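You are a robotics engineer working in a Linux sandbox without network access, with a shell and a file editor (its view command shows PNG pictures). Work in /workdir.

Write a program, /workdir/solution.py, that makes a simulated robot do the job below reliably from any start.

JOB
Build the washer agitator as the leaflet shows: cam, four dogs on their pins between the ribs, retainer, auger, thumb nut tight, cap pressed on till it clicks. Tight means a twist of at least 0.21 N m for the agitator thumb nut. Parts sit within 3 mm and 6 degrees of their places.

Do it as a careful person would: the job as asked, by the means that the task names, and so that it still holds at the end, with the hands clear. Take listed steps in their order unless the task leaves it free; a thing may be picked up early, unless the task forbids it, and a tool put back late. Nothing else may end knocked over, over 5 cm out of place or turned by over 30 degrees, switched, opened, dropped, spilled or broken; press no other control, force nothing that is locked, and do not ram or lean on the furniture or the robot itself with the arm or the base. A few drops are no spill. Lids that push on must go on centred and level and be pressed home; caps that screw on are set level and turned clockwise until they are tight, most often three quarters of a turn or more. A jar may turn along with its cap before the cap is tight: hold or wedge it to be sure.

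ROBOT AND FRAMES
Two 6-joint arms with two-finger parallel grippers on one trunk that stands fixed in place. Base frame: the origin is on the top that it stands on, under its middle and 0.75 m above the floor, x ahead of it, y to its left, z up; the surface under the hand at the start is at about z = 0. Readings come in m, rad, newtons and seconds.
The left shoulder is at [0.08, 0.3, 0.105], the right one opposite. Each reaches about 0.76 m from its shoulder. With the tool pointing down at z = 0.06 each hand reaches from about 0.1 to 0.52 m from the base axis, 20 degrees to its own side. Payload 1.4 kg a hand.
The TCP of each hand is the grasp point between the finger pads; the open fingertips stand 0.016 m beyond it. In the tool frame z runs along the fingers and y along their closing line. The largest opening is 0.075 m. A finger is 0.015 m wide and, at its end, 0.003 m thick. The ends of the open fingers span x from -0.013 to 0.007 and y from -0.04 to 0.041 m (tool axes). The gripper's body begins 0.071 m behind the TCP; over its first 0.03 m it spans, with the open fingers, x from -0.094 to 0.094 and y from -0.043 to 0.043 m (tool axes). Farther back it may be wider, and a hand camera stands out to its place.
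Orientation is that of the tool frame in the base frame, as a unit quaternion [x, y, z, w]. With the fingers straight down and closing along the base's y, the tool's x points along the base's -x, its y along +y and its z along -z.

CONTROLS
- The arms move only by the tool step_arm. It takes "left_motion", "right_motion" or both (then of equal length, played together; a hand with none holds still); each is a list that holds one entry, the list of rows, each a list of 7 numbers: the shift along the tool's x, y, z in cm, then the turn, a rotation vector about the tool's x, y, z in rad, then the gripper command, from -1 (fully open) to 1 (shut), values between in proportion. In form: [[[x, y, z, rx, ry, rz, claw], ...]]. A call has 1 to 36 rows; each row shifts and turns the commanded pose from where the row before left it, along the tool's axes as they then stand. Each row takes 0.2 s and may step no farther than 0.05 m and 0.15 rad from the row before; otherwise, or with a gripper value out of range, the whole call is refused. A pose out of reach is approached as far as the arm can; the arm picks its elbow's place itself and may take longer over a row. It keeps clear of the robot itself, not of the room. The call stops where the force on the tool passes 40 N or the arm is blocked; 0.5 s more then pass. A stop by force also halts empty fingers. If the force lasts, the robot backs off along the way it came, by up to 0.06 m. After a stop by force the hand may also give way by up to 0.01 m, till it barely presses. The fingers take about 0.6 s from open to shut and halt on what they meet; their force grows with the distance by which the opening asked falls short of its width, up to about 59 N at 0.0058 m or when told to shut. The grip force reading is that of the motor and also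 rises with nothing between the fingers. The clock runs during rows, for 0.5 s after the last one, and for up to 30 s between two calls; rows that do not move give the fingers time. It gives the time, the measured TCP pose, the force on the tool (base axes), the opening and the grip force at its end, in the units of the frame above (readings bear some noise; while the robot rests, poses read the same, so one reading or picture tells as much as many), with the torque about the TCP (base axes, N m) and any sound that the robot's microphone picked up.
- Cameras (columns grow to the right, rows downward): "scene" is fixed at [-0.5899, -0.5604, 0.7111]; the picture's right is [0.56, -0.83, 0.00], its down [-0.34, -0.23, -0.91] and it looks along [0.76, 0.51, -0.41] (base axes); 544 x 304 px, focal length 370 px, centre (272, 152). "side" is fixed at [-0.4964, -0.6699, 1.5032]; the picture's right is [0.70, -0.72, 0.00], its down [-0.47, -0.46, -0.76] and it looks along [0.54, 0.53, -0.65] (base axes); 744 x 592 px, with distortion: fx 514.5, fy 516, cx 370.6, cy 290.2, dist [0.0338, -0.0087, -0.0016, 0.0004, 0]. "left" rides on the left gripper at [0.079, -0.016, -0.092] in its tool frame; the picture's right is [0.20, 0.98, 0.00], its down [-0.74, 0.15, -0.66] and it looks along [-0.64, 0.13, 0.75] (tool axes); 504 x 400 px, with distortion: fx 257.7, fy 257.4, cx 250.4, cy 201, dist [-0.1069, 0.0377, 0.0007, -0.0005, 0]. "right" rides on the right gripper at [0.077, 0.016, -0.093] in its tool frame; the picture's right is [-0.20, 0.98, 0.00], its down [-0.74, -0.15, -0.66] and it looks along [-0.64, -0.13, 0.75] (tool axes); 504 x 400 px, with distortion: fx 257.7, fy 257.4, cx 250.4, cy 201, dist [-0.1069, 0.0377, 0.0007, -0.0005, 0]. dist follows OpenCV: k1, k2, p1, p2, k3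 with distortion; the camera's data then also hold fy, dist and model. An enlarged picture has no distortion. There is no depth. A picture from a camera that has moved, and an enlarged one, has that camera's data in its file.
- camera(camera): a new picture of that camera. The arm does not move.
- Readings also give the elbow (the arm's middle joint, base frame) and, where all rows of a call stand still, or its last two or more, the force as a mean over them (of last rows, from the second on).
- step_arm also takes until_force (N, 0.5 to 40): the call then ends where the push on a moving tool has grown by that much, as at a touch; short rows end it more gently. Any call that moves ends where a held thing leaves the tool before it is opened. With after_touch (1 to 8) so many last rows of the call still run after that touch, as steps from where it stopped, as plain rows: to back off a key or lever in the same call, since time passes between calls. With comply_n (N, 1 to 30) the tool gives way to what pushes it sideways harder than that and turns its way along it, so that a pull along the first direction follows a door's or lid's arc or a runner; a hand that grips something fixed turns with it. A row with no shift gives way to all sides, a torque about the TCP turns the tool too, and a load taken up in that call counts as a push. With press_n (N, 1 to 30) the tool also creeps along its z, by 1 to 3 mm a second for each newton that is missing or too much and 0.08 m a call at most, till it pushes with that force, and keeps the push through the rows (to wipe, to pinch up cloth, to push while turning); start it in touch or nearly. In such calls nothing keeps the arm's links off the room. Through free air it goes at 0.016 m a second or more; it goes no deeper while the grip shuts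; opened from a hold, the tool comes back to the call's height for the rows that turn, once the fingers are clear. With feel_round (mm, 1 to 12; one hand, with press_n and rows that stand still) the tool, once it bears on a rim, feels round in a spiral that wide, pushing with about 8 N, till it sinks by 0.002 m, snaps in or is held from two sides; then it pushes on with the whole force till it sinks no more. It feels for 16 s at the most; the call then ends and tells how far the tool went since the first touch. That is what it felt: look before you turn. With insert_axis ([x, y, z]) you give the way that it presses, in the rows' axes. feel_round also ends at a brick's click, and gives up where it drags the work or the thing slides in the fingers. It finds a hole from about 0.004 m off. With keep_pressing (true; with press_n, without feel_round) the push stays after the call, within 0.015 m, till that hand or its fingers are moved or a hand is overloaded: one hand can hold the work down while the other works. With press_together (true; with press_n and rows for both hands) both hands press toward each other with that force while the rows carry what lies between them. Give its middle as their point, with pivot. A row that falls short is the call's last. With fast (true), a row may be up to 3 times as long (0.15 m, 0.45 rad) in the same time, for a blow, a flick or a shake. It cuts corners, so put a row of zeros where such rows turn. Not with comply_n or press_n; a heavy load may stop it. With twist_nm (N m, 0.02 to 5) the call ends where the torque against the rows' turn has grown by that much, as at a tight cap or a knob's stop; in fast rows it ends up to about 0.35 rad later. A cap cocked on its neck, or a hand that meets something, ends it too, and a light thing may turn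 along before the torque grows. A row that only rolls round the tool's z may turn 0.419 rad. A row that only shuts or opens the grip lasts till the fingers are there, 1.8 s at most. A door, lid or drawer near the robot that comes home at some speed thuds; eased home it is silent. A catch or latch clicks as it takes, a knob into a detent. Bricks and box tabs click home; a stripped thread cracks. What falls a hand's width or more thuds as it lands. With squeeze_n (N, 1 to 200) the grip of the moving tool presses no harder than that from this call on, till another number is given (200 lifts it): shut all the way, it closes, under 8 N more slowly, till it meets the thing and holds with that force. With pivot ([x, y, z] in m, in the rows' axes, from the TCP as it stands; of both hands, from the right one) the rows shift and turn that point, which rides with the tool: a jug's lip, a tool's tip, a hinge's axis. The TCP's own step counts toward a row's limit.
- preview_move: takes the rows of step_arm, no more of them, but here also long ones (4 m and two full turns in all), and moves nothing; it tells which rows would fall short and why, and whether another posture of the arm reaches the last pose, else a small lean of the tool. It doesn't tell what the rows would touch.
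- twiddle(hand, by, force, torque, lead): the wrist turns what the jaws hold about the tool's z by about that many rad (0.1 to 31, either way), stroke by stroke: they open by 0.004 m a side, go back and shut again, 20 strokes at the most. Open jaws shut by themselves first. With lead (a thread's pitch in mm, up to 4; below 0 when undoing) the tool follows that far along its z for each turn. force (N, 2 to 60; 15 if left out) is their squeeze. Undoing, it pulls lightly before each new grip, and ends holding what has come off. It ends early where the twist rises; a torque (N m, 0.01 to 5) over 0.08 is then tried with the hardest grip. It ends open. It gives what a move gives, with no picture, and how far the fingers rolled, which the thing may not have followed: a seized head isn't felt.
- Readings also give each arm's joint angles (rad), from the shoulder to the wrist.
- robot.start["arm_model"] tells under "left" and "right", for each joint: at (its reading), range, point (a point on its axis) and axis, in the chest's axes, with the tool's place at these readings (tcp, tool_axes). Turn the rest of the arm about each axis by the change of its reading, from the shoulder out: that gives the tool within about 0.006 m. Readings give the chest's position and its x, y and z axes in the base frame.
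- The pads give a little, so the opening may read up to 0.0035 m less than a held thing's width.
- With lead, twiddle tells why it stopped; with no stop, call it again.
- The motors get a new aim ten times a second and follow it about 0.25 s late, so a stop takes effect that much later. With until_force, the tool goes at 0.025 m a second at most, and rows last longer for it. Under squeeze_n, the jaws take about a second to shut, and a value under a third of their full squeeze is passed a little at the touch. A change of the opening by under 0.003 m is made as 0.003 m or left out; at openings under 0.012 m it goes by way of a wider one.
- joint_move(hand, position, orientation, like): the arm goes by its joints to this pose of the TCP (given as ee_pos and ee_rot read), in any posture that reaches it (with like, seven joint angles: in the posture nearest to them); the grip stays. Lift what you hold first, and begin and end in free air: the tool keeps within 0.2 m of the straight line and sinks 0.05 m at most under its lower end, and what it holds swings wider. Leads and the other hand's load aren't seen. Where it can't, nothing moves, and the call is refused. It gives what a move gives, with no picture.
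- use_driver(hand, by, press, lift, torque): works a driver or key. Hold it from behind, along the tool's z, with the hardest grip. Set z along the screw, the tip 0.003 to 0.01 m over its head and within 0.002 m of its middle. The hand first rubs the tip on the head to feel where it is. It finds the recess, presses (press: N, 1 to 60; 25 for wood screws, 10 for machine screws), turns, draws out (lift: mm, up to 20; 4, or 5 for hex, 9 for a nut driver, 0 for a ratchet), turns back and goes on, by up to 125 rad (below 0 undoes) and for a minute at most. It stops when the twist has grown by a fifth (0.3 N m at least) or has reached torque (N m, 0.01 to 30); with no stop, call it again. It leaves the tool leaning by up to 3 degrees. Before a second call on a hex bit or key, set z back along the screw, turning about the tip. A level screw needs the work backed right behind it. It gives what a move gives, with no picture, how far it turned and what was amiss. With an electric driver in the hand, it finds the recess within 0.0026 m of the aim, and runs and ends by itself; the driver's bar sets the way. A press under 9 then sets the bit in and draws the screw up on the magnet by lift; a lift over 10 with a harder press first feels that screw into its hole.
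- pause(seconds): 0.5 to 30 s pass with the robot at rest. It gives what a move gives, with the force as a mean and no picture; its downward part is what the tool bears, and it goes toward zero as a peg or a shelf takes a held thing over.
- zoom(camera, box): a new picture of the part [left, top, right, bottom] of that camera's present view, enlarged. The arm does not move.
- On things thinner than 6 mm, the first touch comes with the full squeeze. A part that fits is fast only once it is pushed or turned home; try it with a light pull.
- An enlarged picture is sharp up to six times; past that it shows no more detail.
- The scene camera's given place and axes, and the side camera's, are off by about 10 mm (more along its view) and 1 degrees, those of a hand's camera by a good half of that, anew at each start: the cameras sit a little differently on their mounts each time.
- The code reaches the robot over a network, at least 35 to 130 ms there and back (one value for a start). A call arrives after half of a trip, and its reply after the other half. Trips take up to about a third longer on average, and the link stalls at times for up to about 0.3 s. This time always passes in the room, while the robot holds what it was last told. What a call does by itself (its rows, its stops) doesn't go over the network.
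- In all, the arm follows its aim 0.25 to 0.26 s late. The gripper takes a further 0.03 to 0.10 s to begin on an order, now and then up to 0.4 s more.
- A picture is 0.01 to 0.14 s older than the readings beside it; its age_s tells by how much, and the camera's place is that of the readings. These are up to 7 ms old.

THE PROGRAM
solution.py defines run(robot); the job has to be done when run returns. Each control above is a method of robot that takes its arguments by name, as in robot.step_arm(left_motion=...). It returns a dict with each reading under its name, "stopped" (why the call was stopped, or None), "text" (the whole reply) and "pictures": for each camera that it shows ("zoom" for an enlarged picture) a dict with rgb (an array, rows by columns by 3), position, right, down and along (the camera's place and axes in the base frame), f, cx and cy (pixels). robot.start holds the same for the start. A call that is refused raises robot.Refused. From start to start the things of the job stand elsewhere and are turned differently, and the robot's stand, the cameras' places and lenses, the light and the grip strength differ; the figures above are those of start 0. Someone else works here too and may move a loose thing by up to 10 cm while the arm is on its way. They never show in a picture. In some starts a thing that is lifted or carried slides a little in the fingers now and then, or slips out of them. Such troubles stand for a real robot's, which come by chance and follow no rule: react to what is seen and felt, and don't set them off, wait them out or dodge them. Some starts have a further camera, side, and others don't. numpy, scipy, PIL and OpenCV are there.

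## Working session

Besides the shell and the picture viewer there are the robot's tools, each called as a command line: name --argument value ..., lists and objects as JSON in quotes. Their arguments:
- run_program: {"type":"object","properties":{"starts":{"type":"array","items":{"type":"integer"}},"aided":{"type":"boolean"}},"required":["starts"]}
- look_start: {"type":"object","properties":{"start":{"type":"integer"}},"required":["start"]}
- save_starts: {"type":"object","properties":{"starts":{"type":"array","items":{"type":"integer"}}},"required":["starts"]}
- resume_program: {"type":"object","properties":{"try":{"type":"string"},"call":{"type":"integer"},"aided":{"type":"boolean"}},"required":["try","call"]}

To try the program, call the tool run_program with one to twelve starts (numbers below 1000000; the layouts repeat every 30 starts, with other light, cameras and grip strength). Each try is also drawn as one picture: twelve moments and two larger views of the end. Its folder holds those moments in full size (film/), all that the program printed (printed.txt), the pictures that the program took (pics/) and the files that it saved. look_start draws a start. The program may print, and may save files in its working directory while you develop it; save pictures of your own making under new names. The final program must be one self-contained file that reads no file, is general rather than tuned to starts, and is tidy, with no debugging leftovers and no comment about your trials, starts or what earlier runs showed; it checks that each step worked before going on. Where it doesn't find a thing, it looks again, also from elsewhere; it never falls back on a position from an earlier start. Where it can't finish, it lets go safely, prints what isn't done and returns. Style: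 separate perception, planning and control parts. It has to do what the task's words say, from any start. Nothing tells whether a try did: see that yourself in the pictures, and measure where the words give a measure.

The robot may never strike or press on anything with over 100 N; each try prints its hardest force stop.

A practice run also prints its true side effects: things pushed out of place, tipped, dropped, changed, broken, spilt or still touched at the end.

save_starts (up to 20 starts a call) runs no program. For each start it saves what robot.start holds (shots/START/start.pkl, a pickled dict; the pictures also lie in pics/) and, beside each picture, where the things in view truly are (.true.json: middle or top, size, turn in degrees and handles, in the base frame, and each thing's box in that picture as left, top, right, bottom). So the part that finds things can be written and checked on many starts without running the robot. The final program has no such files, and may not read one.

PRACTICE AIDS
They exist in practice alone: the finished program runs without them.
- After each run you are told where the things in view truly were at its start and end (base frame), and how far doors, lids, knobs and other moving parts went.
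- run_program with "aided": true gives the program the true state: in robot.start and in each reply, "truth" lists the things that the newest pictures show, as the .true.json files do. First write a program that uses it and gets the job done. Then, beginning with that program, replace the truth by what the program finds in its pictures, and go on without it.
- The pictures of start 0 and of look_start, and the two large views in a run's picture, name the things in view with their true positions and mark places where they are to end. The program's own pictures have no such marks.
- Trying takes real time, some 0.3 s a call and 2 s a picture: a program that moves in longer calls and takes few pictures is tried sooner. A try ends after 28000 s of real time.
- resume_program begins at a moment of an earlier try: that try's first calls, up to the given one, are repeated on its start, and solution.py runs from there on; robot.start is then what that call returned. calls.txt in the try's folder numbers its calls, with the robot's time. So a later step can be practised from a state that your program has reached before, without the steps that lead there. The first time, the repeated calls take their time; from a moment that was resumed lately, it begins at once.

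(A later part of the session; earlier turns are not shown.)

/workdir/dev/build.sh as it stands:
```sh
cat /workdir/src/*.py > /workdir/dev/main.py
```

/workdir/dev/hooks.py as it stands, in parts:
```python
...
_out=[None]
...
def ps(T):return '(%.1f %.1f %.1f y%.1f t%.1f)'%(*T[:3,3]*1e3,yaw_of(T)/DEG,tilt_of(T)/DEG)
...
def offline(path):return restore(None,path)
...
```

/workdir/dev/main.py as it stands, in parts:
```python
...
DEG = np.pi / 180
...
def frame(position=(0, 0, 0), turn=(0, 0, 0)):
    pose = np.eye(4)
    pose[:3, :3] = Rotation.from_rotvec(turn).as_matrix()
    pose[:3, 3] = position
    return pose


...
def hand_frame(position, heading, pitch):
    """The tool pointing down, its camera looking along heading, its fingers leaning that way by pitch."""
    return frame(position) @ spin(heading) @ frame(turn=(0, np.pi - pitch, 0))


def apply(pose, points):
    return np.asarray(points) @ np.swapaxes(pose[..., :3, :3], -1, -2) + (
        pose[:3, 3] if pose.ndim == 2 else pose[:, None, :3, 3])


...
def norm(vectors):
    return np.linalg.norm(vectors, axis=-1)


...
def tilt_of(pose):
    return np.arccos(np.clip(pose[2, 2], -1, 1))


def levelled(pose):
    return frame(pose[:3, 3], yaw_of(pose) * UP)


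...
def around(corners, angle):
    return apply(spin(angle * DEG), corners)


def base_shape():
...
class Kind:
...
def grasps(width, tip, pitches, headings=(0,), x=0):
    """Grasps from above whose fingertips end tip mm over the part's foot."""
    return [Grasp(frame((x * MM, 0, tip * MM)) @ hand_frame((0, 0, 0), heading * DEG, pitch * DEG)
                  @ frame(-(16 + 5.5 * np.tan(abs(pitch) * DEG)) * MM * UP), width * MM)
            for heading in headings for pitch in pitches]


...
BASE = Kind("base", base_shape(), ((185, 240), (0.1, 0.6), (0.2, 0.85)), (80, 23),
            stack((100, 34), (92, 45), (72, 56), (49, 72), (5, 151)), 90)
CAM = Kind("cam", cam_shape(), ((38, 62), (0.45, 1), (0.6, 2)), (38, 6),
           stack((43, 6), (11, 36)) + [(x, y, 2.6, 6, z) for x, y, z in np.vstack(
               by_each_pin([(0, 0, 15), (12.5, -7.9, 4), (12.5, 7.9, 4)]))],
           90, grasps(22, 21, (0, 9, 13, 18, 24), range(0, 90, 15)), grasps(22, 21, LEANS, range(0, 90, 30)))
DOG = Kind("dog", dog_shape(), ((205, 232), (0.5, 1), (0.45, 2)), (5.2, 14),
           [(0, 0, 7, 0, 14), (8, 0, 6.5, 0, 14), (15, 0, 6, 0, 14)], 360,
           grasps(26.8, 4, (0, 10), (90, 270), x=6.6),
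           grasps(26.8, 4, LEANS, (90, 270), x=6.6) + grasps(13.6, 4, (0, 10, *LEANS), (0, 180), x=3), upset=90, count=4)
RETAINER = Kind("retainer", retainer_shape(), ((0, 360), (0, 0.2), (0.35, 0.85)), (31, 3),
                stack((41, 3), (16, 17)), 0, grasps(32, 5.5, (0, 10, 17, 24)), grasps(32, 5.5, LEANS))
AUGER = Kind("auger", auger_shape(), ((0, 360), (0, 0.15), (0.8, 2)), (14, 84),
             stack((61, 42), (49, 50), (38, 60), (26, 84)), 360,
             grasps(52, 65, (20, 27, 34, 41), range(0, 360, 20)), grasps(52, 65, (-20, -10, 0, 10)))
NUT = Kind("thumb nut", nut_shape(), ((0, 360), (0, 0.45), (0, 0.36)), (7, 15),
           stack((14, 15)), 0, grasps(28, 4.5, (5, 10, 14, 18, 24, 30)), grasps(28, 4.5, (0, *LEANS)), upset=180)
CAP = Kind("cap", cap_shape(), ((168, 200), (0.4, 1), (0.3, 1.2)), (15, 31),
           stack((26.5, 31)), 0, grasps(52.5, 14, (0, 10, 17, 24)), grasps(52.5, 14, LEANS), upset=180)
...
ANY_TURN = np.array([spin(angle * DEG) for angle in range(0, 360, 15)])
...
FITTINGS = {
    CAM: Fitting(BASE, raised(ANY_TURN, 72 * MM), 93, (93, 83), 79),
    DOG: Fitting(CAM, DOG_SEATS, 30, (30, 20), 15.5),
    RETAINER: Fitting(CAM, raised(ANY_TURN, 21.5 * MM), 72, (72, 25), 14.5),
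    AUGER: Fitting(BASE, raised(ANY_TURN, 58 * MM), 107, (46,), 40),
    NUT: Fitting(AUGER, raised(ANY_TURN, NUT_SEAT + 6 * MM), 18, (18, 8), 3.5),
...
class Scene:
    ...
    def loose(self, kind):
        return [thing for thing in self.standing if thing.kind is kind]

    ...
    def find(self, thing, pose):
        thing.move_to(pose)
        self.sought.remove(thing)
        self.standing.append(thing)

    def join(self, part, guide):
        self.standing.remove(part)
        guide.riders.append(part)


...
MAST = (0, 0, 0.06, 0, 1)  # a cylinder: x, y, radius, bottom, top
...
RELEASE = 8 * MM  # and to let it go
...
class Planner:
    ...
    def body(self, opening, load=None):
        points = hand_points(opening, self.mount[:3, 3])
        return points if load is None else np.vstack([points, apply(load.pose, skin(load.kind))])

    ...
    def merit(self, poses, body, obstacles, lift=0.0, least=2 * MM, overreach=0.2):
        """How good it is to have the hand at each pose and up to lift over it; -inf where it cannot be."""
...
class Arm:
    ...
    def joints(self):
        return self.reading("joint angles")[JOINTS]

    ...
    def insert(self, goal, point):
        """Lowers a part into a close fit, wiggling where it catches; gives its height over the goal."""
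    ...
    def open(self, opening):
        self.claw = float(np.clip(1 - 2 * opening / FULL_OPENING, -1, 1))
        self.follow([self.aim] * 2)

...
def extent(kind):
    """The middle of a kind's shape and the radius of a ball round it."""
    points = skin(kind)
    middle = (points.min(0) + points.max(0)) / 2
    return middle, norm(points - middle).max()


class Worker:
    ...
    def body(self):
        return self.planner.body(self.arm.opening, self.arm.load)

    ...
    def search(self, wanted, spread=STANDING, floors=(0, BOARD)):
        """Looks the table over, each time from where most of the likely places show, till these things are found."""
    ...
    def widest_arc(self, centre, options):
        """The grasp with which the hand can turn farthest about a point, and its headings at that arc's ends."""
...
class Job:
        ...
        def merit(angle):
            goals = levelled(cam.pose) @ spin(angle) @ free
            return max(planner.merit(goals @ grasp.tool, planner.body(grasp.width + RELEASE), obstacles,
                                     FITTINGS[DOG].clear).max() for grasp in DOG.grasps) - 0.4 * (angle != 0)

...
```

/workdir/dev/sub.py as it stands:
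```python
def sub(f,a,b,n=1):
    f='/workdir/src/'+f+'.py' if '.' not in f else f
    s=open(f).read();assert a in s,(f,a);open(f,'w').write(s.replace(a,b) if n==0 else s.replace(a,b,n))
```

```bash
cd /workdir; python3 - <<'EOF'
import sys; sys.path.insert(0,'/workdir/dev')
from sub import sub
sub('40_model','''% (2 * np.pi) - np.pi
        for _ in range(14):''','''% (2 * np.pi) - np.pi
        joints[:, [0, 5]] *= np.sign(self.axes[0, 2])
        for _ in range(14):''')
EOF
sh dev/build.sh; for x in 23:275 22:382; do s=${x%:*}; c=${x#*:}; echo "--- $x"; grep -B6 -A8 "!! c$c " runs/029_start$s/log.txt | cut -c1-170; done; echo; grep -A200 "== c.* fit the auger" runs/029_start19/log.txt | grep -v "settle\|shut\|lower" | cut -c1-150 | head -40
```

```text
--- 23:275
   c257-266 lower [ 0.2 -0.3  0.1 -7.3  4.7  0.2] lag [0.4 0.6 7.4] F [1.  2.8 7.1]
  #70 c270 sight dog 0.75 (237.8 -123.2 76.9 y-161.0 t0.2) d [0.1 0.5 0. ] [-0.2 -0.  -0.6] 0.4s
  #71 c271 sight cam 0.73 (254.0 -147.0 70.7 y-56.3 t0.7) d [-0.2  0.6  0. ] [ 0.6  0.3 -0.8] 0.7s
   c270-271 check_seat [-0.1 -0.3  0.2 -0.2 -0.   0.3] base [ 255 -151   76] y154.0 t0; cam [ 255 -150   90] y-147.0 t0; dog [ 232 -128   85] y-161.0 t0; dog [ 278 -128  
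== c271 fit dog 3 t=362 cpu=62 wall=03:22:53 rss=168
  #72 c275 sight dog 0.06 (379.9 204.3 6.3 y-7.7 t0.1) d [ -9.3 -17.3   4.2] [ 0.  -0.  -7.9] 0.6s
!! c275 Trying to fit dog 3: the dog is not where it was.
== c275 recover left opening 42.0
  #73 c281 sight base 0.74 (257.3 -146.7 -1.0 y64.2 t0.4) d [-0.6  0.8  0.1] [ 0.4 -0.1 -0.1] 0.4s
  #74 c284 detect dog 0.62 (327.6 255.5 0.3 y28.9 t0.0) 0.9s
  #75 c285 sight dog 0.46 (327.0 256.0 2.1 y27.6 t0.1) d [-0.6  0.5  1.8] [-0.1  0.1 -1.3] 0.2s
  #76 c288 sight dog 0.72 (324.6 258.2 8.1 y27.3 t0.2) d [-2.4  2.2  6. ] [-0.1 -0.2 -0.3] 0.6s
   c292-292 settle [-0.2 -0.3 -1.1  1.1  7.  -2.2] lag [1.  0.7 3.6]
   c293-293 shut 26.0 mm 25 N
  #77 c295 sight_load dog 0.87 (1.2 -6.6 20.1 y89.4 t169.1) d [ 0.9  0.  -0.1] [-0.1  1.  -0.7] 0.3s
--- 22:382
  #89 c370 sight dog 0.78 (160.2 60.0 3.5 y60.4 t0.3) d [-0.2  1.   1. ] [0.1 0.3 0.4] 0.4s
  #90 c374 sight dog 0.69 (160.1 64.1 2.0 y60.0 t0.4) d [-0.1  4.1 -1.5] [-0.   0.4 -0.4] 0.6s
   c378-379 settle [ 0.6  0.4  0.  -3.8  2.   0.1] lag [-1.3  1.6  4.7]
   c380-380 shut 26.0 mm 21 N
  #91 c382 sight_load dog 0.85 (2.2 -6.4 16.7 y89.9 t177.2) d [ 1.9  0.2 -1.7] [-1.7  2.  -0. ] 0.3s
   c372-382 take right dog (160.1 64.1 2.0 y60.0 t0.4)
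!! c382 Trying to fit dog 4: the dog cannot be brought to its place as it is held.
== c382 recover right opening 26.0
   c384-384 shut 26.0 mm 22 N
  #92 c387 sight base 0.78 (217.4 -113.3 0.2 y84.6 t0.3) d [1.5 0.6 0.9] [ 0.2  0.2 -0.4] 0.4s
  #93 c389 sight_load dog 0.83 (2.1 -6.4 16.8 y89.7 t177.2) d [-0.1  0.   0.1] [-0.1 -0.  -0.2] 0.3s
   c392-395 lower [ 0.3  0.  -1.7  0.5 -0.2 -0.8] lag [0.5 0.8 9. ] F [1.3 3.  5.1]
  #94 c399 sight dog 0.78 (160.5 64.0 4.2 y164.2 t0.2) d [ 0.7 -0.   0.5] [-0.2  0.1 -0.8] 0.3s
  #95 c402 sight dog 0.74 (161.8 63.3 3.8 y164.0 t0.1) d [ 1.3 -0.7 -0.4] [ 0.   0.1 -0.2] 0.6s
   c406-406 settle [ 0.6  0.1 -1.3 -4.4  2.  -1.5] lag [-0.2  1.2  5.1]

== c512 fit the auger t=744 cpu=117 wall=03:31:30 rss=169
  #123 c515 sight auger 0.75 (346.7 -453.9 6.7 y-112.9 t1.0) d [-2.   0.2 -3.7] [-1.  -0.  -3.5] 0.4s
  #124 c522 sight_load auger 0.79 (0.8 0.0 81.2 y178.8 t179.1) d [0.3 0.  0.2] [-0.  -0.1 -1.3] 0.3s
   c513-522 take right auger (346.7 -453.9 6.7 y-112.9 t1.0)
  #125 c525 sight_load auger 0.77 (1.4 0.1 82.1 y177.3 t179.3) d [0.6 0.1 0.9] [ 0.   0.3 -1.5] 0.3s
  #126 c536 sight auger 0.73 (149.4 10.8 1.7 y75.8 t0.7) d [-0.6 -0.3  0.6] [0.7 0.1 0.5] 0.3s
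  #127 c540 sight auger 0.64 (149.9 4.0 5.3 y78.2 t1.2) d [ 0.6 -6.8  3.7] [-0.9  0.7  2.4] 0.3s
  #128 c547 sight_load auger 0.65 (22.7 -0.8 78.3 y40.4 t160.7) d [-0.1 -0.8 -0.4] [-0.6 -0.4 -1. ] 0.4s
   c538-547 take left auger (149.9 4.0 5.3 y78.2 t1.2)
  #129 c549 sight_load auger 0.68 (22.7 -0.8 78.4 y39.3 t160.6) d [ 0.1 -0.   0.1] [-0.3  0.1 -1.1] 0.3s
  #130 c559 sight auger 0.69 (200.2 6.9 4.4 y77.1 t1.3) d [-0.9  0.2 -0.5] [-1.1  0.6  2. ] 0.4s
  #131 c562 sight auger 0.73 (200.8 7.0 4.2 y77.2 t1.1) d [ 0.6  0.1 -0.1] [-1.   0.6  0.1] 0.4s
  #132 c573 sight_load auger 0.70 (21.1 0.1 78.8 y41.7 t161.1) d [-1.7  0.1 -0.5] [-0.7 -0.4  0.7] 0.3s
   c560-573 take left auger (200.8 7.0 4.2 y77.2 t1.1)
  #133 c575 sight_load auger 0.68 (21.0 0.1 78.7 y41.4 t161.2) d [-0.1  0.  -0.1] [-0.1 -0.1 -0.3] 0.4s
  #134 c587 sight auger 0.67 (149.1 7.3 4.9 y75.0 t1.4) d [-1.5 -0.5 -1. ] [-1.2  0.8 -0.3] 0.4s
!! c588 Trying to fit the auger: no grasp suits the auger.
== c588 recover right opening 58.5
  #135 c593 sight base 0.74 (217.0 -191.6 0.4 y70.0 t0.3) d [-0.   0.2  0.1] [ 0.2 -0.3  0.2] 0.3s
  #136 c597 sight auger 0.70 (149.5 7.6 5.0 y74.1 t1.1) d [0.4 0.2 0.1] [-0.9  0.5 -0.9] 0.4s
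  #137 c604 sight_load auger 0.67 (22.6 -0.2 78.6 y41.3 t160.8) d [-0.5 -0.2 -0.6] [-0.5 -0.4 -0.1] 0.4s
   c595-604 take left auger (149.5 7.6 5.0 y74.1 t1.1)
  #138 c606 sight_load auger 0.71 (22.7 -0.2 78.7 y40.8 t160.7) d [0.1 0.  0.1] [-0.2  0.1 -0.5] 0.3s
  #139 c615 sight auger 0.73 (199.6 6.3 4.4 y74.9 t1.3) d [-1.8 -0.8 -0.8] [-1.1  0.6 -0.2] 0.4s
  #140 c618 sight auger 0.73 (200.1 6.9 4.2 y75.1 t1.2) d [ 0.5  0.6 -0.2] [-1.   0.7  0.2] 0.4s
  #141 c626 sight_load auger 0.70 (21.6 -0.8 79.0 y42.2 t160.8) d [-1.  -0.8 -0.3] [ 0.1 -0.5  0.9] 0.4s
   c616-626 take left auger (200.1 6.9 4.2 y75.1 t1.2)
  #142 c628 sight_load auger 0.66 (21.5 -0.8 79.0 y42.3 t160.9) d [-0.1 -0.  -0. ] [ 0.  -0.1  0. ] 0.4s
  #143 c637 sight auger 0.68 (149.0 7.3 5.1 y75.6 t1.4) d [-1.4 -1.  -1.1] [-1.2  0.7  0.4] 0.4s
  #144 c640 sight auger 0.73 (149.5 7.7 5.0 y76.1 t1.2) d [ 0.5  0.4 -0.1] [-1.   0.7  0.5] 0.4s
  #145 c647 sight_load auger 0.66 (22.3 -0.7 79.2 y41.8 t160.9) d [-0.9 -0.7 -0. ] [-0.2 -0.5  0.4] 0.3s
   c638-647 take left auger (149.5 7.7 5.0 y76.1 t1.2)
  #146 c649 sight_load auger 0.73 (22.4 -0.6 79.2 y42.3 t160.9) d [0.1 0.  0. ] [0.1 0.  0.4] 0.3s
  #147 c659 sight auger 0.72 (198.2 6.9 4.5 y75.1 t1.2) d [-2.7 -0.9 -0.1] [-1.1  0.5  0.2] 0.4s
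!! c660 Trying to fit the auger: no grasp suits the auger.
== c660 recover right opening 58.5
  #148 c665 sight base 0.76 (216.7 -191.9 0.3 y69.8 t0.3) d [-0.3 -0.2 -0. ] [ 0.2 -0.2 -0.2] 0.4s
  #149 c669 sight auger 0.72 (198.2 6.9 4.0 y74.2 t1.0) d [-0.  -0.  -0.5] [-0.9  0.5 -0.9] 0.4s
  #150 c676 sight_load auger 0.73 (22.9 0.1 78.7 y42.2 t160.6) d [-0.9  0.1 -0.8] [-0.5 -0.3  0.6] 0.4s
   c667-676 take left auger (198.2 6.9 4.0 y74.2 t1.0)
```

```bash
cd /workdir; cat dev/mc.py; cat dev/anyhow.py | head -50; cat dev/exp_drop.py
```

```text
"""offline feasibility of the plans over the layouts, with things moved"""
import sys;sys.path.insert(0,'/workdir/dev')
import main;from main import *
import hooks,layouts,time
rng=np.random.default_rng(int(sys.argv[2]) if len(sys.argv)>2 else 0)
NAMES={'agitator base':BASE,'agitator cam':CAM,'agitator dog':DOG,'dog retainer':RETAINER,'agitator auger':AUGER,'agitator thumb nut':NUT,'agitator cap':CAP}
class Bare:
    def __init__(s,T):s.R=[t for t in T if 'board' in t['name'] or 'leaflet' in t['name']];s.base=[t for t in T if t['name']=='agitator base'][0]['centre'][:2]
    def share_of_colour(s,c,P):
        ok=norm(P[...,:2]-s.base)>.1
        for t in s.R:
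            q=(P-t['centre'])@spin(t['yaw']*DEG)[:3,:3];ok&=~((abs(q[...,0])<t['size'][0]/2)&(abs(q[...,1])<t['size'][1]/2))
        return ok.mean(1)
def place(job,thing):
    """a mover's displacement that keeps clear of other things"""
    for _ in range(200):
        d=rng.uniform(.04,.1)*ring(1,0,360)[rng.integers(360)];p=thing.pose[:3,3]+d
        R=norm(skin(thing.kind)[:,:2]).max()
        others=[t for t in job.scene.things() if t not in thing.with_riders()]
        c=clearance(np.array([frame(p)]),np.array([.01*UP]),cylinders(others))[0]
        b=job.middle_view.base;job.middle_view.base=(9,9);sh=job.middle_view.share_of_colour(0,p[None,None]+ring(R,0,16))[0];job.middle_view.base=b
        if (c>R+.005 or c>=.0999 and R>.09) and (sh==1 or sh==0 and thing.kind is not BASE) and .13<p[0]<.45:
            p[2]=0 if sh==1 else BOARD;thing.move_to(frame(p,(yaw_of(thing.pose)+rng.uniform(-.4,.4))*UP));return
def fake(job,events):
    def take(w,thing,options,goals,lift):
        if job.pending and job.pending[0] is thing.kind and (job.pending[1] or w is job.right):
            job.pending=None;place(job,thing);events.append('moved %s %s'%(thing.kind.name,hooks.ps(thing.pose)));raise Setback('moved')
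        m,g,turn=w.planner.transfer(thing,options,goals,lift,w.obstacles(thing))
        if g is None:raise Setback('no grasp '+thing.kind.name+hooks.ps(thing.pose))
        if options is not thing.kind.grasps:events.append('spare %s %s w%.0f p%.0f'%(w.arm.hand[0],thing.kind.name,g.width*1e3,180-tilt_of(g.tool)/DEG))
        job.scene.standing.remove(thing);w.arm.load=Thing(thing.kind,inverse(g.tool));w.arm.link.readings[w.arm.hand+'_opening']=g.width
    def put_down(w,goals):
        t=Thing(w.arm.load.kind,goals[w.best_goal(goals,HOVER)]);w.arm.load=None;job.scene.standing.append(t);return t
    def thread_on(w,guide,seats,fitting):
        seat=seats[w.best_goal(levelled(guide.pose)@seats,fitting.clear)];w.put=levelled(guide.pose)@seat;return seat
    def release(w):
        t=Thing(w.arm.load.kind,w.put);w.arm.load=None;job.scene.standing.append(t);return t
    def turn_cam(w,cam,angle):
        g,a,b=w.widest_arc(cam.pose[:3,3],HUB_GRASPS)
        if a-b<abs(angle):events.append('camarc %.0f'%((a-b)/DEG))
        cam.move_to(cam.pose@spin(np.clip(angle,b-a,a-b)));events.append('turn')
    def screw(w,nut):
        g,a,b=w.widest_arc(nut.pose[:3,3],NUT.grasps)
        if a-b<120*DEG:events.append('nutarc %.0f p%.0f'%((a-b)/DEG,180-tilt_of(g.tool)/DEG))
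    def start_thread(w,a,seats):thread_on(w,a,seats,FITTINGS[NUT]);return release(w)
    W=main.Worker
    W.take,W.put_down,W.thread_on,W.release,W.turn_cam,W.start_thread=take,put_down,thread_on,release,turn_cam,start_thread
    W.screw_home=screw
    W.let_go=W.check_seat=W.park=W.press_home=lambda *a:None
def trial(s,mode):
    job=hooks.offline('/workdir/runs/026_start2/state_c53.pkl');T=layouts.truth(s);job.scene.standing[:]=[];job.middle_view=Bare(T)
    for w in job.workers:w.arm.model.errors=rng.normal(size=13)*ArmModel.DOUBT*.7
    for t in T:
        k=NAMES.get(t['name'])
        if k:
            p=frame((*t['centre'][:2],t['foot_top_z'][0]),t['yaw']*DEG*UP)
            job.scene.standing.append(Thing(k,p@frame((-.0066,0,0)) if k is DOG else p))
    ev=[];job.pending=None
    if mode=='base':b,=job.scene.loose(BASE);place(job,b);job.middle_view.base=b.pose[:2,3];ev.append('base '+hooks.ps(b.pose))
    elif mode=='part':job.pending=([CAM,DOG,DOG,RETAINER,AUGER,NUT,CAP][rng.integers(7)],rng.integers(2))
    fake(job,ev)
    for name,step in job.steps:
        if 'dog' in name and not job.scene.loose(DOG):continue
        for n in range(2):
            try:step();break
            except Setback as e:
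                if str(e)!='moved':return ev+['FAIL %s: %s'%(name,e)]
    return ev
if __name__=='__main__':
  for s in (map(int,sys.argv[3:]) if len(sys.argv)>3 else range(30)):
    t=time.time();ev=trial(s,sys.argv[1]);print(s,'%.0fs'%(time.time()-t),'turns',ev.count('turn'),[e for e in ev if e!='turn'],flush=True)
import sys,re,glob,time
sys.path.insert(0,'/workdir/dev')
from hooks import *
rng=np.random.default_rng(0);os.makedirs('/tmp/any',exist_ok=True)
for run in sorted(glob.glob('runs/028_*')):
    for l in open(run+'/log.txt'):
        if 'SAMPLE' not in l or not re.search(sys.argv[1],l):continue
        i=int(re.findall(r'#(\d+)',l)[0]);v,k,c,_,_,t=load_fit(run,i)
        if v.focal<300 or k is AUGER or (run[14:],i) in(('14',38),('14',39)):continue
        R=extent(k)[1];p=c+rng.normal(size=3)*R*.15;t0=time.time();f=fit_anyhow(v,k,p);m=apply(f.pose,extent(k)[0])
        e=min(abs(tilt_of(f.pose)/DEG-t['tilt']),abs(180-tilt_of(f.pose)/DEG-t['tilt']) if k is DOG else 999)
        if e>3 or norm(m-c)>.008:print('\nBAD',run[14:],i,k.name,'true',t['tilt'],'fit %.0f %.2f'%(tilt_of(f.pose)/DEG,f.score),(m-c)*1e3,'%.0fs'%(time.time()-t0),flush=True)
        else:print(k.name[:3],'%.2f'%f.score,end='; ')
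        cv2.imwrite('/tmp/any/%s_%d.jpg'%(run[14:],i),overlay(v,[(k.shape,f.pose,(255,0,0))])[...,::-1])
"""practice only: topples parts on purpose to get pictures of them"""
import hooks
from hooks import *
def topple(job,w,thing,tilt,rng):
    job.use(w);kind=thing.kind
    opts=[g for g in list(kind.grasps)+list(kind.spare_grasps) if kind is not DOG or g.width>.02]
    opts=[g for g in opts if w.ease(thing,[g],thing.pose@ANY_TURN,HOVER)>-np.inf]
    lean=lambda g:g.tool[:3,2]@np.cross(g.tool[:3,1],UP)
    opts.sort(key=lambda g:hooks.offset(g.tool,hand_frame((0,0,0),yaw_of(g.tool)+np.pi,0))[3:]@g.tool[:3,1],reverse=True)
    g=min(opts,key=lambda g:-g.tool[2,0]*-1)
    w.take(thing,[g],thing.pose@ANY_TURN,HOVER)
    spots=grid(np.arange(.12,.38,.02),w.side*np.arange(-.05,.62,.02),(0,))
    spots=spots[job.room_at(spots,w.arm.load)>.025]
    spots=spots[rng.permutation(len(spots))[:60]]
    load=w.arm.load;c=[]
    for p in spots:
        for h in(-90,-45,0,45,90):
            for pitch in(-30,-15,20,35,50,70,90,110):
                for z in(.045,.07,.1,.14):
                    c.append(hand_frame(p+(z+extent(kind)[1]*.7)*UP,w.arm.model.azimuth(p)+h*DEG,pitch*DEG))
    c=np.array(c);t=np.arccos((c@load.pose)[:,2,2])/DEG;c,t=c[abs(t-tilt)<45],t[abs(t-tilt)<45]
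    m=np.concatenate([w.planner.merit(x,w.body(),w.obstacles(),least=.015,overreach=0) for x in np.array_split(c,1+len(c)//500)])
    m=np.where(m>-np.inf,0.3*m-abs(t-tilt)/25-c[:,2,3]/.06,-np.inf)
    w.go_to_any(c[np.argsort(-m)])
    log('DROP',kind.name,ps(w.held().pose));at=w.held().pose[:3,3]*(1,1,0)
    w.arm.open(.075);w.arm.load=None;w.arm.open(.075);w.rise(.03)
    if w.go_to_see(at,(.22,.26,.3)):w.arm.look()
    name=kind.name
    ts=[t for t in TRUTH if t['name'].endswith(name)]
    if not ts:log('not in view');return
    t=min(ts,key=lambda t:norm(np.array(t['centre'][:2])-at[:2]));log('LANDED',t['centre'],t.get('yaw'),t.get('tilt'));c=np.array(t['centre'])
    R=extent(kind)[1]
    job.scene.standing.append(Thing(kind,frame(c*(1,1,0))))
    for i in range(3):
        ps_=w.planner.viewpoints(c,(.15+R,.2+R) if i else(.28,.32),w.body(),w.obstacles())
        if len(ps_) and w.go_to_any(ps_[rng.permutation(len(ps_))]):
            for v in([w.arm.look()] if i==0 else[])+[w.arm.look(c,R*1.3+.008)]:
                keep(v,kind.name,[],'%s %s'%(name,t.get('tilt')),(c,(),{},t));log('  #%d SAMPLE %s'%(hooks.N[0],name),t['centre'],t.get('tilt'))
def run(robot):
    job=Job(robot)
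    for name,step in job.steps[:2]:
        if not job.attempt(name,step):return
    hooks.save(job,'ready')
    rng=np.random.default_rng(int(abs(robot.start['left_ee_pos'][0])*1e4))
    todo=[(job.right,k,t) for k,t in((CAP,rng.choice((90,150))),(NUT,rng.choice((90,150))),(AUGER,rng.choice((50,90))))]+[(job.left,DOG,t) for t in(80,150,100,150)]+[(job.left,CAM,rng.choice((40,70))),(job.left,RETAINER,60)]
    things=[(w,[x for x in job.scene.loose(k)][sum(kk is k for _,kk,_ in todo[:i])],t) for i,(w,k,t) in enumerate(todo)]
    for w,thing,t in things:
        try:topple(job,w,thing,t,rng)
        except (Setback,ValueError) as e:
            log('failed',thing.kind.name,repr(e))
            try:w.recover();w.arm.open(.075);w.arm.load=None
            except Setback:pass
            job.scene.sought.clear()
    hooks.save(job,'end')
```

```bash
cd /workdir; cat > tmp/region.py <<'EOF'
import sys; sys.path.insert(0,'/workdir/dev')
from hooks import *
import hooks
hooks._out[0]=open('/dev/null','w')
j=offline(f'runs/029_start19/state_r588.pkl');w=j.right;pl=w.planner
obs=np.array([MAST])
H={CAM:.072,DOG:.072,RETAINER:.0935,AUGER:.058,NUT:.148,CAP:.135}
xs=np.arange(.12,.45,.03);ys=np.arange(.02,-.33,-.03)
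for k in (CAM,RETAINER,AUGER,NUT,CAP,'arc'):
    print(getattr(k,'name',k),'    ',' '.join('%4.0f'%(x*1e3) for x in xs))
    for y in ys:
        row=[]
        for x in xs:
            if k=='arc':
                g,a,b=w.widest_arc(np.array((x,y,.142)),NUT.grasps);row.append('%4.0f'%((a-b)/DEG));continue
            gs=k.grasps if k is not AUGER else k.grasps[:4]
            P=np.vstack([frame((x,y,H[k]))@ANY_TURN@g.tool for g in gs])
            m=pl.merit(P,pl.body(gs[0].width+RELEASE),obs,FITTINGS[k].clear).max()
            row.append('%4.1f'%m if m>-9 else '   .')
        print('%8.0f'%(y*1e3),' '.join(row))
EOF
python3 tmp/region.py
```

```text
cam       120  150  180  210  240  270  300  330  360  390  420  450
      20  2.0  2.0  2.0  2.0  2.0  2.0  2.0  2.0  2.0  0.1    .    .
     -10  2.0  2.0  2.0  2.0  2.0  2.0  2.0  2.0  2.0  0.5 -1.6    .
     -40  2.0  2.0  2.0  2.0  2.0  2.0  2.0  2.0  2.0  0.7 -1.0    .
     -70  1.6  1.7  2.0  2.0  2.0  2.0  2.0  2.0  2.0  0.9 -0.8 -2.6
    -100  1.4  1.5  1.6  1.8  2.0  2.0  2.0  2.0  2.0  0.9 -0.7 -2.2
    -130    .    .  1.4  1.6  1.8  2.0  2.0  2.0  2.0  0.8 -0.7 -2.2
    -160    .    .    .  1.4  1.6  1.9  2.0  2.0  2.0  0.8 -0.8 -2.3
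    -190    .    .    .    .  1.5  1.6  2.0  2.0  2.0  0.7 -0.8 -2.3
    -220    .    .    .    .  1.3  1.6  1.9  2.0  2.0  0.7 -0.8 -2.3
    -250    .    .    .    .    .  1.5  1.8  2.0  2.0  0.7 -0.8 -2.3
    -280    .    .    .    .    .  1.5  1.7  2.0  2.0  0.7 -0.8 -2.3
    -310    .    .    .    .    .  1.5  1.7  2.0  2.0  0.7 -0.8 -2.3
retainer       120  150  180  210  240  270  300  330  360  390  420  450
      20  2.0  2.0  2.0  2.0  2.0  2.0  2.0  2.0  2.0  0.5 -1.7    .
     -10  2.0  2.0  2.0  2.0  2.0  2.0  2.0  2.0  2.0  0.7 -1.0    .
     -40  2.0  2.0  2.0  2.0  2.0  2.0  2.0  2.0  2.0  1.0 -0.8 -2.5
     -70  1.8  2.0  2.0  2.0  2.0  2.0  2.0  2.0  2.0  0.9 -0.6 -2.3
    -100  1.6  1.6  1.8  2.0  2.0  2.0  2.0  2.0  2.0  0.9 -0.7 -2.2
    -130  1.3  1.5  1.6  1.7  2.0  2.0  2.0  2.0  2.0  0.8 -0.7 -2.2
    -160    .    .  1.4  1.6  1.7  2.0  2.0  2.0  2.0  0.8 -0.8 -2.3
    -190    .    .    .  1.4  1.6  1.9  2.0  2.0  2.0  0.7 -0.8 -2.3
    -220    .    .    .  1.2  1.5  1.7  2.0  2.0  2.0  0.7 -0.8 -2.3
    -250    .    .    .    .  1.5  1.6  2.0  2.0  2.0  0.7 -0.8 -2.3
    -280    .    .    .    .  1.4  1.6  1.9  2.0  2.0  0.7 -0.8 -2.3
    -310    .    .    .    .  1.4  1.6  1.9  2.0  2.0  0.7 -0.8 -2.3
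auger       120  150  180  210  240  270  300  330  360  390  420  450
      20  1.7  2.0  2.0  2.0  2.0  2.0  2.0  2.0  2.0  2.0  0.8 -0.7
     -10  1.6  2.0  2.0  2.0  2.0  2.0  2.0  2.0  2.0  2.0  1.4 -0.2
     -40  2.0  2.0  2.0  2.0  2.0  2.0  2.0  2.0  2.0  2.0  1.4 -0.1
     -70  1.5  1.7  1.8  2.0  2.0  2.0  2.0  2.0  2.0  2.0  1.4 -0.0
    -100  1.2  1.3  1.4  1.7  2.0  2.0  2.0  2.0  2.0  2.0  1.5 -0.0
    -130    .    .  1.2  1.4  1.7  2.0  2.0  2.0  2.0  2.0  1.5 -0.0
    -160    .    .    .  1.2  1.4  1.8  2.0  2.0  2.0  2.0  1.5 -0.0
    -190    .    .    .    .  1.2  1.5  1.9  2.0  2.0  2.0  1.5 -0.0
    -220    .    .    .    .    .  1.4  1.8  2.0  2.0  2.0  1.5 -0.0
    -250    .    .    .    .    .  1.3  1.7  2.0  2.0  2.0  1.5 -0.0
    -280    .    .    .    .    .  1.2  1.6  2.0  2.0  2.0  1.5  0.0
    -310    .    .    .    .    .  1.3  1.6  2.0  2.0  2.0  1.4  0.0
thumb nut       120  150  180  210  240  270  300  330  360  390  420  450
      20  2.0  2.0  2.0  2.0  2.0  2.0  2.0  2.0  2.0  1.8 -0.2 -1.9
     -10  2.0  2.0  2.0  2.0  2.0  2.0  2.0  2.0  2.0  1.8  0.3 -1.5
     -40  2.0  2.0  2.0  2.0  2.0  2.0  2.0  2.0  2.0  1.8  0.3 -1.2
     -70  2.0  2.0  2.0  2.0  2.0  2.0  2.0  2.0  2.0  1.8  0.3 -1.2
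    -100  2.0  2.0  2.0  2.0  2.0  2.0  2.0  2.0  2.0  1.8  0.3 -1.2
    -130  2.0  2.0  2.0  2.0  2.0  2.0  2.0  2.0  2.0  1.8  0.3 -1.2
    -160  1.7  1.9  2.0  2.0  2.0  2.0  2.0  2.0  2.0  1.8  0.3 -1.2
    -190  1.5  1.6  1.8  2.0  2.0  2.0  2.0  2.0  2.0  1.8  0.3 -1.2
    -220    .  1.5  1.6  1.9  2.0  2.0  2.0  2.0  2.0  1.8  0.3 -1.2
    -250    .  1.2  1.5  1.8  2.0  2.0  2.0  2.0  2.0  1.7  0.2 -1.3
    -280    .    .  1.5  1.7  2.0  2.0  2.0  2.0  2.0  1.7  0.2 -1.3
    -310    .    .  1.5  1.7  2.0  2.0  2.0  2.0  2.0  1.7  0.2 -1.3
cap       120  150  180  210  240  270  300  330  360  390  420  450
      20  1.6  2.0  2.0  2.0  2.0  2.0  2.0  2.0  1.7 -0.3    .    .
     -10  1.6  2.0  2.0  2.0  2.0  2.0  2.0  2.0  2.0  0.3 -1.9    .
     -40  2.0  2.0  2.0  2.0  2.0  2.0  2.0  2.0  2.0  0.6 -1.2    .
     -70  2.0  2.0  2.0  2.0  2.0  2.0  2.0  2.0  2.0  0.9 -0.9 -2.8
    -100  2.0  2.0  2.0  2.0  2.0  2.0  2.0  2.0  2.0  0.9 -0.7 -2.4
    -130  1.8  1.9  2.0  2.0  2.0  2.0  2.0  2.0  2.0  0.8 -0.7 -2.2
    -160  1.5  1.7  1.9  2.0  2.0  2.0  2.0  2.0  2.0  0.8 -0.8 -2.3
    -190  1.3  1.5  1.6  1.9  2.0  2.0  2.0  2.0  2.0  0.7 -0.8 -2.3
    -220    .  1.2  1.5  1.7  2.0  2.0  2.0  2.0  2.0  0.7 -0.8 -2.3
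    -250    .    .  1.4  1.6  1.9  2.0  2.0  2.0  2.0  0.7 -0.8 -2.3
    -280    .    .  1.3  1.5  1.9  2.0  2.0  2.0  2.0  0.7 -0.8 -2.3
    -310    .    .  1.2  1.6  1.8  2.0  2.0  2.0  2.0  0.7 -0.8 -2.3
arc       120  150  180  210  240  270  300  330  360  390  420  450
      20  150  150  150  150  150  140  140  130  120  110  100   80
     -10  160  160  160  150  150  150  140  140  130  120  110  100
     -40  160  160  160  160  155  150  150  140  140  130  120  110
     -70  160  160  160  160  160  160  150  150  140  140  130  120
    -100  150  150  160  160  160  160  160  150  150  140  130  120
    -130  130  140  150  160  160  160  160  150  150  140  140  130
    -160  105  120  130  145  160  160  160  160  150  150  140  130
    -190   70   95  120  135  150  160  160  160  150  150  140  140
    -220    0   65  100  120  140  160  160  160  160  150  150  140
    -250    0   20   80  110  140  150  160  160  160  150  150  140
    -280    0    0   70  110  130  150  160  160  160  150  150  140
    -310    0    0   70  110  130  150  160  160  160  150  150  140
```

```bash
cd /workdir; cat > dev/slides.py <<'EOF'
import re,glob,sys,numpy as np
for f in sorted(glob.glob(sys.argv[1]+'/log.txt')):
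    first=True;out=[]
    for l in open(f):
        if ' shut ' in l:first=True
        m=re.search(r'#(\d+) c(\d+) sight_load (.*?) ([\d.]+) \(.*\) d \[(.*?)\] \[(.*?)\]',l)
        if m:
            d=np.array(m[5].split(),float);r=np.array(m[6].split(),float)
            if (not first and (np.linalg.norm(d)>2 or np.linalg.norm(r)>3)) or np.linalg.norm(d)>6 or np.linalg.norm(r)>7 or float(m[4])<.5:out.append('c%s %s%s %s %s %s'%(m[2],'*' if first else '',m[3],m[4],d,r))
            first=False
        if 'left the tool' in l and 'STOP' in l:out.append('SLIP '+l.split()[0]+' '+l[l.find('row'):][:20])
    if out:print(f[5:-8],*out,sep='\n   ')
EOF
python3 dev/slides.py 'runs/02[79]_*'
```

```text
027_start12
   SLIP c67 row 9 (left hand): t
027_start2
   c69 cam 0.79 [-0.1 -0.1  2.4] [ 0.6  0.6 -2.1]
027_start4
   SLIP c493 row 8 (right hand): 
   SLIP c747 row 8 (right hand): 
   c753 cap 0.07 [-4.3  0.2 -3.2] [-0.   3.3  0.2]
   c753 cap 0.11 [-11.5   1.1  -8.1] [ 0.8 15.3 -2.1]
029_start15
   c69 cam 0.80 [-0.5 -0.1  6.2] [ 0.  -1.6  1.6]
   SLIP c95 row 8 (right hand): 
   c251 dog 0.85 [ 0.6 -0.   0.3] [0.2 4.  1. ]
   c504 retainer 0.84 [ 1.7 -0.1  5.6] [ 0.5 -0.3 -0.5]
   c545 auger 0.71 [1.4 0.3 1.4] [-1.1  0.5 -1.6]
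029_start16
   c80 cam 0.77 [-0.4 -0.1  3.9] [ 0.2 -0.5 -1.7]
029_start19
   SLIP c67 row 4 (left hand): t
   c678 auger 0.16 [-3.   0.2  1.1] [ 0.9  6.1 -2. ]
   c678 auger 0.26 [-1.7 -2.7  9.1] [ -3.1 -15.7   2.4]
   SLIP c679 row 1 (left hand): t
029_start24
   c166 dog 0.85 [ 0.6 -0.   0.1] [0.1 3.5 1. ]
   SLIP c703 row 5 (right hand): 
029_start26
   c349 dog 0.84 [0.4 0.1 0. ] [-0.6  2.9  0.8]
029_start27
   c130 cam 0.83 [ 0.5 -0.1 -0.2] [-0.5 -0.4 -4. ]
```

```bash
cd /workdir; for x in 029_start15:95:cam 029_start19:67:cam 029_start19:679:auger 029_start24:703:cap 027_start4:493:auger 027_start4:747:cap 027_start12:67:cam; do IFS=: read r c k <<< "$x"; echo "--- $x"; grep -A12 "c$c STOP" runs/$r/log.txt | grep "detect\|sight\|HEARD" | head -4 | cut -c1-130; python3 - <<EOF
import sys; sys.path.insert(0,'/workdir/dev')
from hooks import *
import glob
f=sorted(glob.glob('runs/$r/state_r*.pkl'),key=lambda f:abs(int(f.split('_r')[-1][:-4])-$c))[0]
j=offline(f);print('   hand at',ps(j.busy.arm.tool),'base',ps(j.scene.loose(BASE)[0].pose),'from',j.busy.vacated*1e3)
EOF
done
```

```text
--- 029_start15:95:cam
  #41 c101 sight base 0.78 (284.0 -105.1 -0.0 y86.9 t0.3) d [-1.1 -0.7 -0. ] [0.3 0.1 0.1] 0.3s
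  #42 c104 detect cam 0.73 (197.3 29.3 6.3 y83.0 t0.1) 0.4s
  #43 c105 sight cam 0.78 (198.7 24.1 1.7 y83.2 t0.4) d [ 1.3 -5.2 -4.6] [-0.4  0.1  0.2] 0.7s
  #44 c109 sight cam 0.82 (197.8 27.0 1.3 y-6.6 t0.4) d [-0.8  2.9 -0.4] [0.4 0.2 0.2] 0.9s
   hand at (223.5 9.9 153.5 y-124.3 t159.2) base (285.1 -104.4 0.0 y86.8 t0.0) from [148.4  42.9   1.9]
--- 029_start19:67:cam
  #38 c74 sight base 0.74 (217.1 -191.5 0.4 y69.7 t0.5) d [0.8 1.  0.4] [ 0.3 -0.4  0.2] 0.3s
  #39 c77 detect cam 0.69 (273.2 254.1 9.4 y86.2 t0.2) 0.4s
  #40 c78 sight cam 0.75 (274.6 254.4 7.6 y86.7 t0.2) d [ 1.4  0.3 -1.9] [-0.2  0.   0.4] 0.7s
  #41 c81 sight cam 0.77 (275.4 254.8 8.3 y-93.2 t0.2) d [0.8 0.3 0.7] [ 0.  -0.2  0.1] 0.9s
   hand at (276.1 253.0 76.1 y120.4 t169.4) base (216.4 -192.5 0.0 y69.5 t0.0) from [276.7 254.3   8.6]
--- 029_start19:679:auger
  #153 c686 sight base 0.75 (216.8 -191.7 0.4 y69.9 t0.3) d [0.1 0.2 0. ] [ 0.2 -0.2  0.1] 0.3s
  #154 c689 detect auger 0.64 (144.6 8.8 1.7 y108.0 t0.1) 1.9s
  #155 c690 sight auger 0.57 (143.8 9.5 3.6 y97.3 t0.9) d [-0.9  0.8  1.9] [ -0.9   0.1 -10.7] 0.5s
  #156 c693 sight auger 0.69 (141.8 7.7 4.9 y94.0 t1.2) d [-1.9 -1.8  1.3] [-1.   0.6 -3.3] 0.4s
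   hand at (147.4 13.9 116.2 y115.3 t160.7) base (216.7 -191.9 0.3 y69.8 t0.3) from [198.2   6.9   4. ]
--- 029_start24:703:cap
  #149 c709 sight base 0.70 (244.4 -112.7 -0.1 y10.3 t0.1) d [-0.3  0.   0.4] [ 0.1 -0.   1.3] 0.3s
  #150 c711 detect cap 0.75 (350.4 -505.2 8.8 y-0.0 t0.0) 0.3s
  #151 c712 sight cap 0.82 (350.9 -505.6 8.8 y-2.3 t1.1) d [ 0.4 -0.4 -0. ] [-1.   0.4 -2.3] 0.2s
  #152 c715 sight cap 0.74 (350.4 -505.6 6.4 y-36.2 t0.8) d [-0.5 -0.  -2.3] [-0.7  0.4 -3.9] 0.2s
   hand at (362.1 -478.3 102.6 y176.4 t156.9) base (244.7 -112.7 -0.6 y9.0 t0.2) from [ 385.5 -522.2    6.1]
--- 027_start4:493:auger
  #116 c498 sight base 0.65 (179.3 -110.7 0.7 y77.7 t0.5) d [-1.5  0.9  2.1] [ 0.5 -0.1  0.1] 0.3s
  #117 c500 detect auger 0.6s
  #118 c502 detect auger 1.5s
  #119 c504 detect auger 1.2s
   hand at (311.9 -319.2 167.8 y-112.3 t156.7) base (180.8 -111.6 -1.4 y77.6 t0.6) from [ 284.2 -422.3    4.9]
--- 027_start4:747:cap
  #154 c751 sight base 0.56 (180.7 -113.9 1.8 y79.0 t0.2) d [ 2.1 -1.2  1.3] [0.2 0.1 0.5] 0.3s
  #155 c753 sight_load cap 0.07 (0.4 -0.5 28.5 y178.6 t159.8) d [-4.3  0.2 -3.2] [-0.   3.3  0.2] 0.3s
  #156 c753 sight_load cap 0.11 (-6.8 0.4 23.7 y176.4 t147.8) d [-11.5   1.1  -8.1] [ 0.8 15.3 -2.1] 2.7s
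  #157 c765 sight cap 0.07 (326.4 -529.5 -0.0 y-45.0 t0.1) d [-2.9  2.6  1.7] [-0.1 -0.1  0. ] 0.2s
   hand at (365.1 -414.5 92.0 y154.5 t164.0) base (178.6 -112.7 0.5 y78.4 t0.2) from [ 330.1 -532.1    6.1]
--- 027_start12:67:cam
  #39 c73 sight base 0.84 (208.6 -78.0 0.4 y87.2 t0.2) d [-1.   0.8  0.4] [0.2 0.1 0.4] 0.3s
  #40 c76 detect cam 1.1s
  #41 c78 detect cam 1.1s
  #42 c80 detect cam 0.4s
   hand at (242.3 178.2 92.4 y175.4 t159.1) base (209.6 -78.7 0.0 y86.8 t0.0) from [248.9 314.    8.9]
```

```bash
cd /workdir; cp -r src tmp/src_029; python3 - <<'EOF'
import sys; sys.path.insert(0,'/workdir/dev')
from sub import sub
# geometry
sub('10_geometry','''def ring(radius''','''def resting(pose):
    """The pose of a thing on the table: level, unless it clearly leans."""
    return levelled(pose) if tilt_of(pose) < 4 * DEG else pose


def ring(radius''')
# kinds
sub('25_kinds','''    spare_grasps: list = ()  # and further ones, only to move it from an awkward place
''','''    spare_grasps: list = ()  # further ones, only to move it from an awkward place,
    tipping_grasps: list = ()  # and ones to stand it up again
''')
sub('25_kinds','''    count: int = 1

''','''    count: int = 1

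    @cached_property
    def skin(self):
        """Points over its surface."""
        rings = []
        for x, y, radius, bottom, top in np.array(self.bulk) * MM:
            rings += [ring(r, bottom, 6 + int(r / 0.0015)) + (x, y, 0) for r in np.arange(radius, 0, -0.012)]
            rings.append(ring(radius, top, 6 + int(radius / 0.0015)) + (x, y, 0))
        return np.vstack(rings)

    @cached_property
    def middle(self):
        return (self.skin.min(0) + self.skin.max(0)) / 2

    @cached_property
    def radius(self):
        """Of a ball round its middle."""
        return norm(self.skin - self.middle).max()

    @cached_property
    def height(self):
        return self.skin[:, 2].max()

''')
sub('25_kinds','''def stack(*tiers):''','''def slanted_grasps(width, middle, depth, pitches, headings=(0,)):
    """Grasps whose fingertips end depth mm beyond the part's middle."""
    return [Grasp(hand_frame(np.array(middle) * MM, heading * DEG, pitch * DEG) @ frame((depth - 16) * MM * UP), width * MM)
            for heading in headings for pitch in pitches]


def stack(*tiers):''')
sub('25_kinds','''LEANS = (-36, -28, -20, -10, 20, 30, 40)
BASE = Kind("base", base_shape(), ((185, 240), (0.1, 0.6), (0.2, 0.85)), (80, 23),
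            stack((100, 34), (92, 45), (72, 56), (49, 72), (5, 151)), 90)''','''LEANS = (-36, -28, -20, -10, 20, 30, 40)
FROM_THE_SIDE = (-68, -60, -52, -45, 54, 60, 68, 75)
FROM_BELOW = (-148, -142, -136, 144, 150, 156)
BASE = Kind("base", base_shape(), ((185, 240), (0.1, 0.6), (0.2, 0.85)), (80, 23),
            stack((100, 20), (88, 24), (75, 28), (62, 33), (49, 72), (5, 151))
            + [(x, y, 6, 0, z) for r, top in ((54, 55), (63, 52), (72, 49), (81, 44), (90, 38))
               for x, y, z in around(ring(r, top, 4), 45)],
            90, grasps(7.5, 128, (0, 10, 20, 30)), upset=0)''')
sub('25_kinds','''(0, 180), x=3), upset=90, count=4)''','''(0, 180), x=3),
           slanted_grasps(26.8, (6.6, 0, 7), 2, FROM_THE_SIDE, (90, 270)), upset=90, count=4)''')
sub('25_kinds','''grasps(28, 4.5, (0, *LEANS)), upset=180)''','''grasps(28, 4.5, (0, *LEANS)),
           slanted_grasps(28, (0, 0, 7.5), 3, FROM_THE_SIDE + FROM_BELOW), upset=180)''')
sub('25_kinds','''grasps(52.5, 14, LEANS), upset=180)''','''grasps(52.5, 14, LEANS),
           slanted_grasps(52.5, (0, 0, 13), 4, FROM_THE_SIDE + FROM_BELOW), upset=180)''')
sub('25_kinds','''    def move_to(self, pose):''','''    @property
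    def middle(self):
        return apply(self.pose, self.kind.middle)

    def move_to(self, pose):''')
sub('50_planning','''def skin(kind):
    """Points over a part's surface."""
    rings = []
    for x, y, radius, bottom, top in np.array(kind.bulk) * MM:
        rings += [ring(r, bottom, 6 + int(r / 0.0015)) + (x, y, 0) for r in np.arange(radius, 0, -0.012)]
        rings.append(ring(radius, top, 6 + int(radius / 0.0015)) + (x, y, 0))
    return np.vstack(rings)


''','')
sub('70_skills','''def extent(kind):
    """The middle of a kind's shape and the radius of a ball round it."""
    points = skin(kind)
    middle = (points.min(0) + points.max(0)) / 2
    return middle, norm(points - middle).max()


''','')
EOF
grep -n "skin(\|extent(" src/*.py; grep -ln "skin(\|extent(" dev/*.py
```

```text
src/25_kinds.py:23:    def skin(self):
src/30_vision.py:200:    middle, radius = extent(kind)
src/50_planning.py:89:        return points if load is None else np.vstack([points, apply(load.pose, skin(load.kind))])
src/70_skills.py:29:        anywhere = [(0, 0, 1, 0, skin(thing.kind)[:, 2].max() + BOARD / 2) for thing in self.scene.sought]
src/70_skills.py:73:        middle, radius = extent(thing.kind)
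src/70_skills.py:96:        middle = apply(thing.pose, extent(thing.kind)[0])
src/70_skills.py:139:                middle, radius = extent(kind)
src/70_skills.py:303:        middle, radius = extent(part.kind)
src/70_skills.py:401:            top = self.facing(cap.pose[:3, 3] + (skin(CAP)[:, 2].max() + height) * UP)
src/80_job.py:103:                         cylinders(self.scene.things(part))) - norm(skin(part.kind)[:, :2]).max()
dev/anyhow.py
dev/exp_drop.py
dev/main.py
dev/mc.py
```

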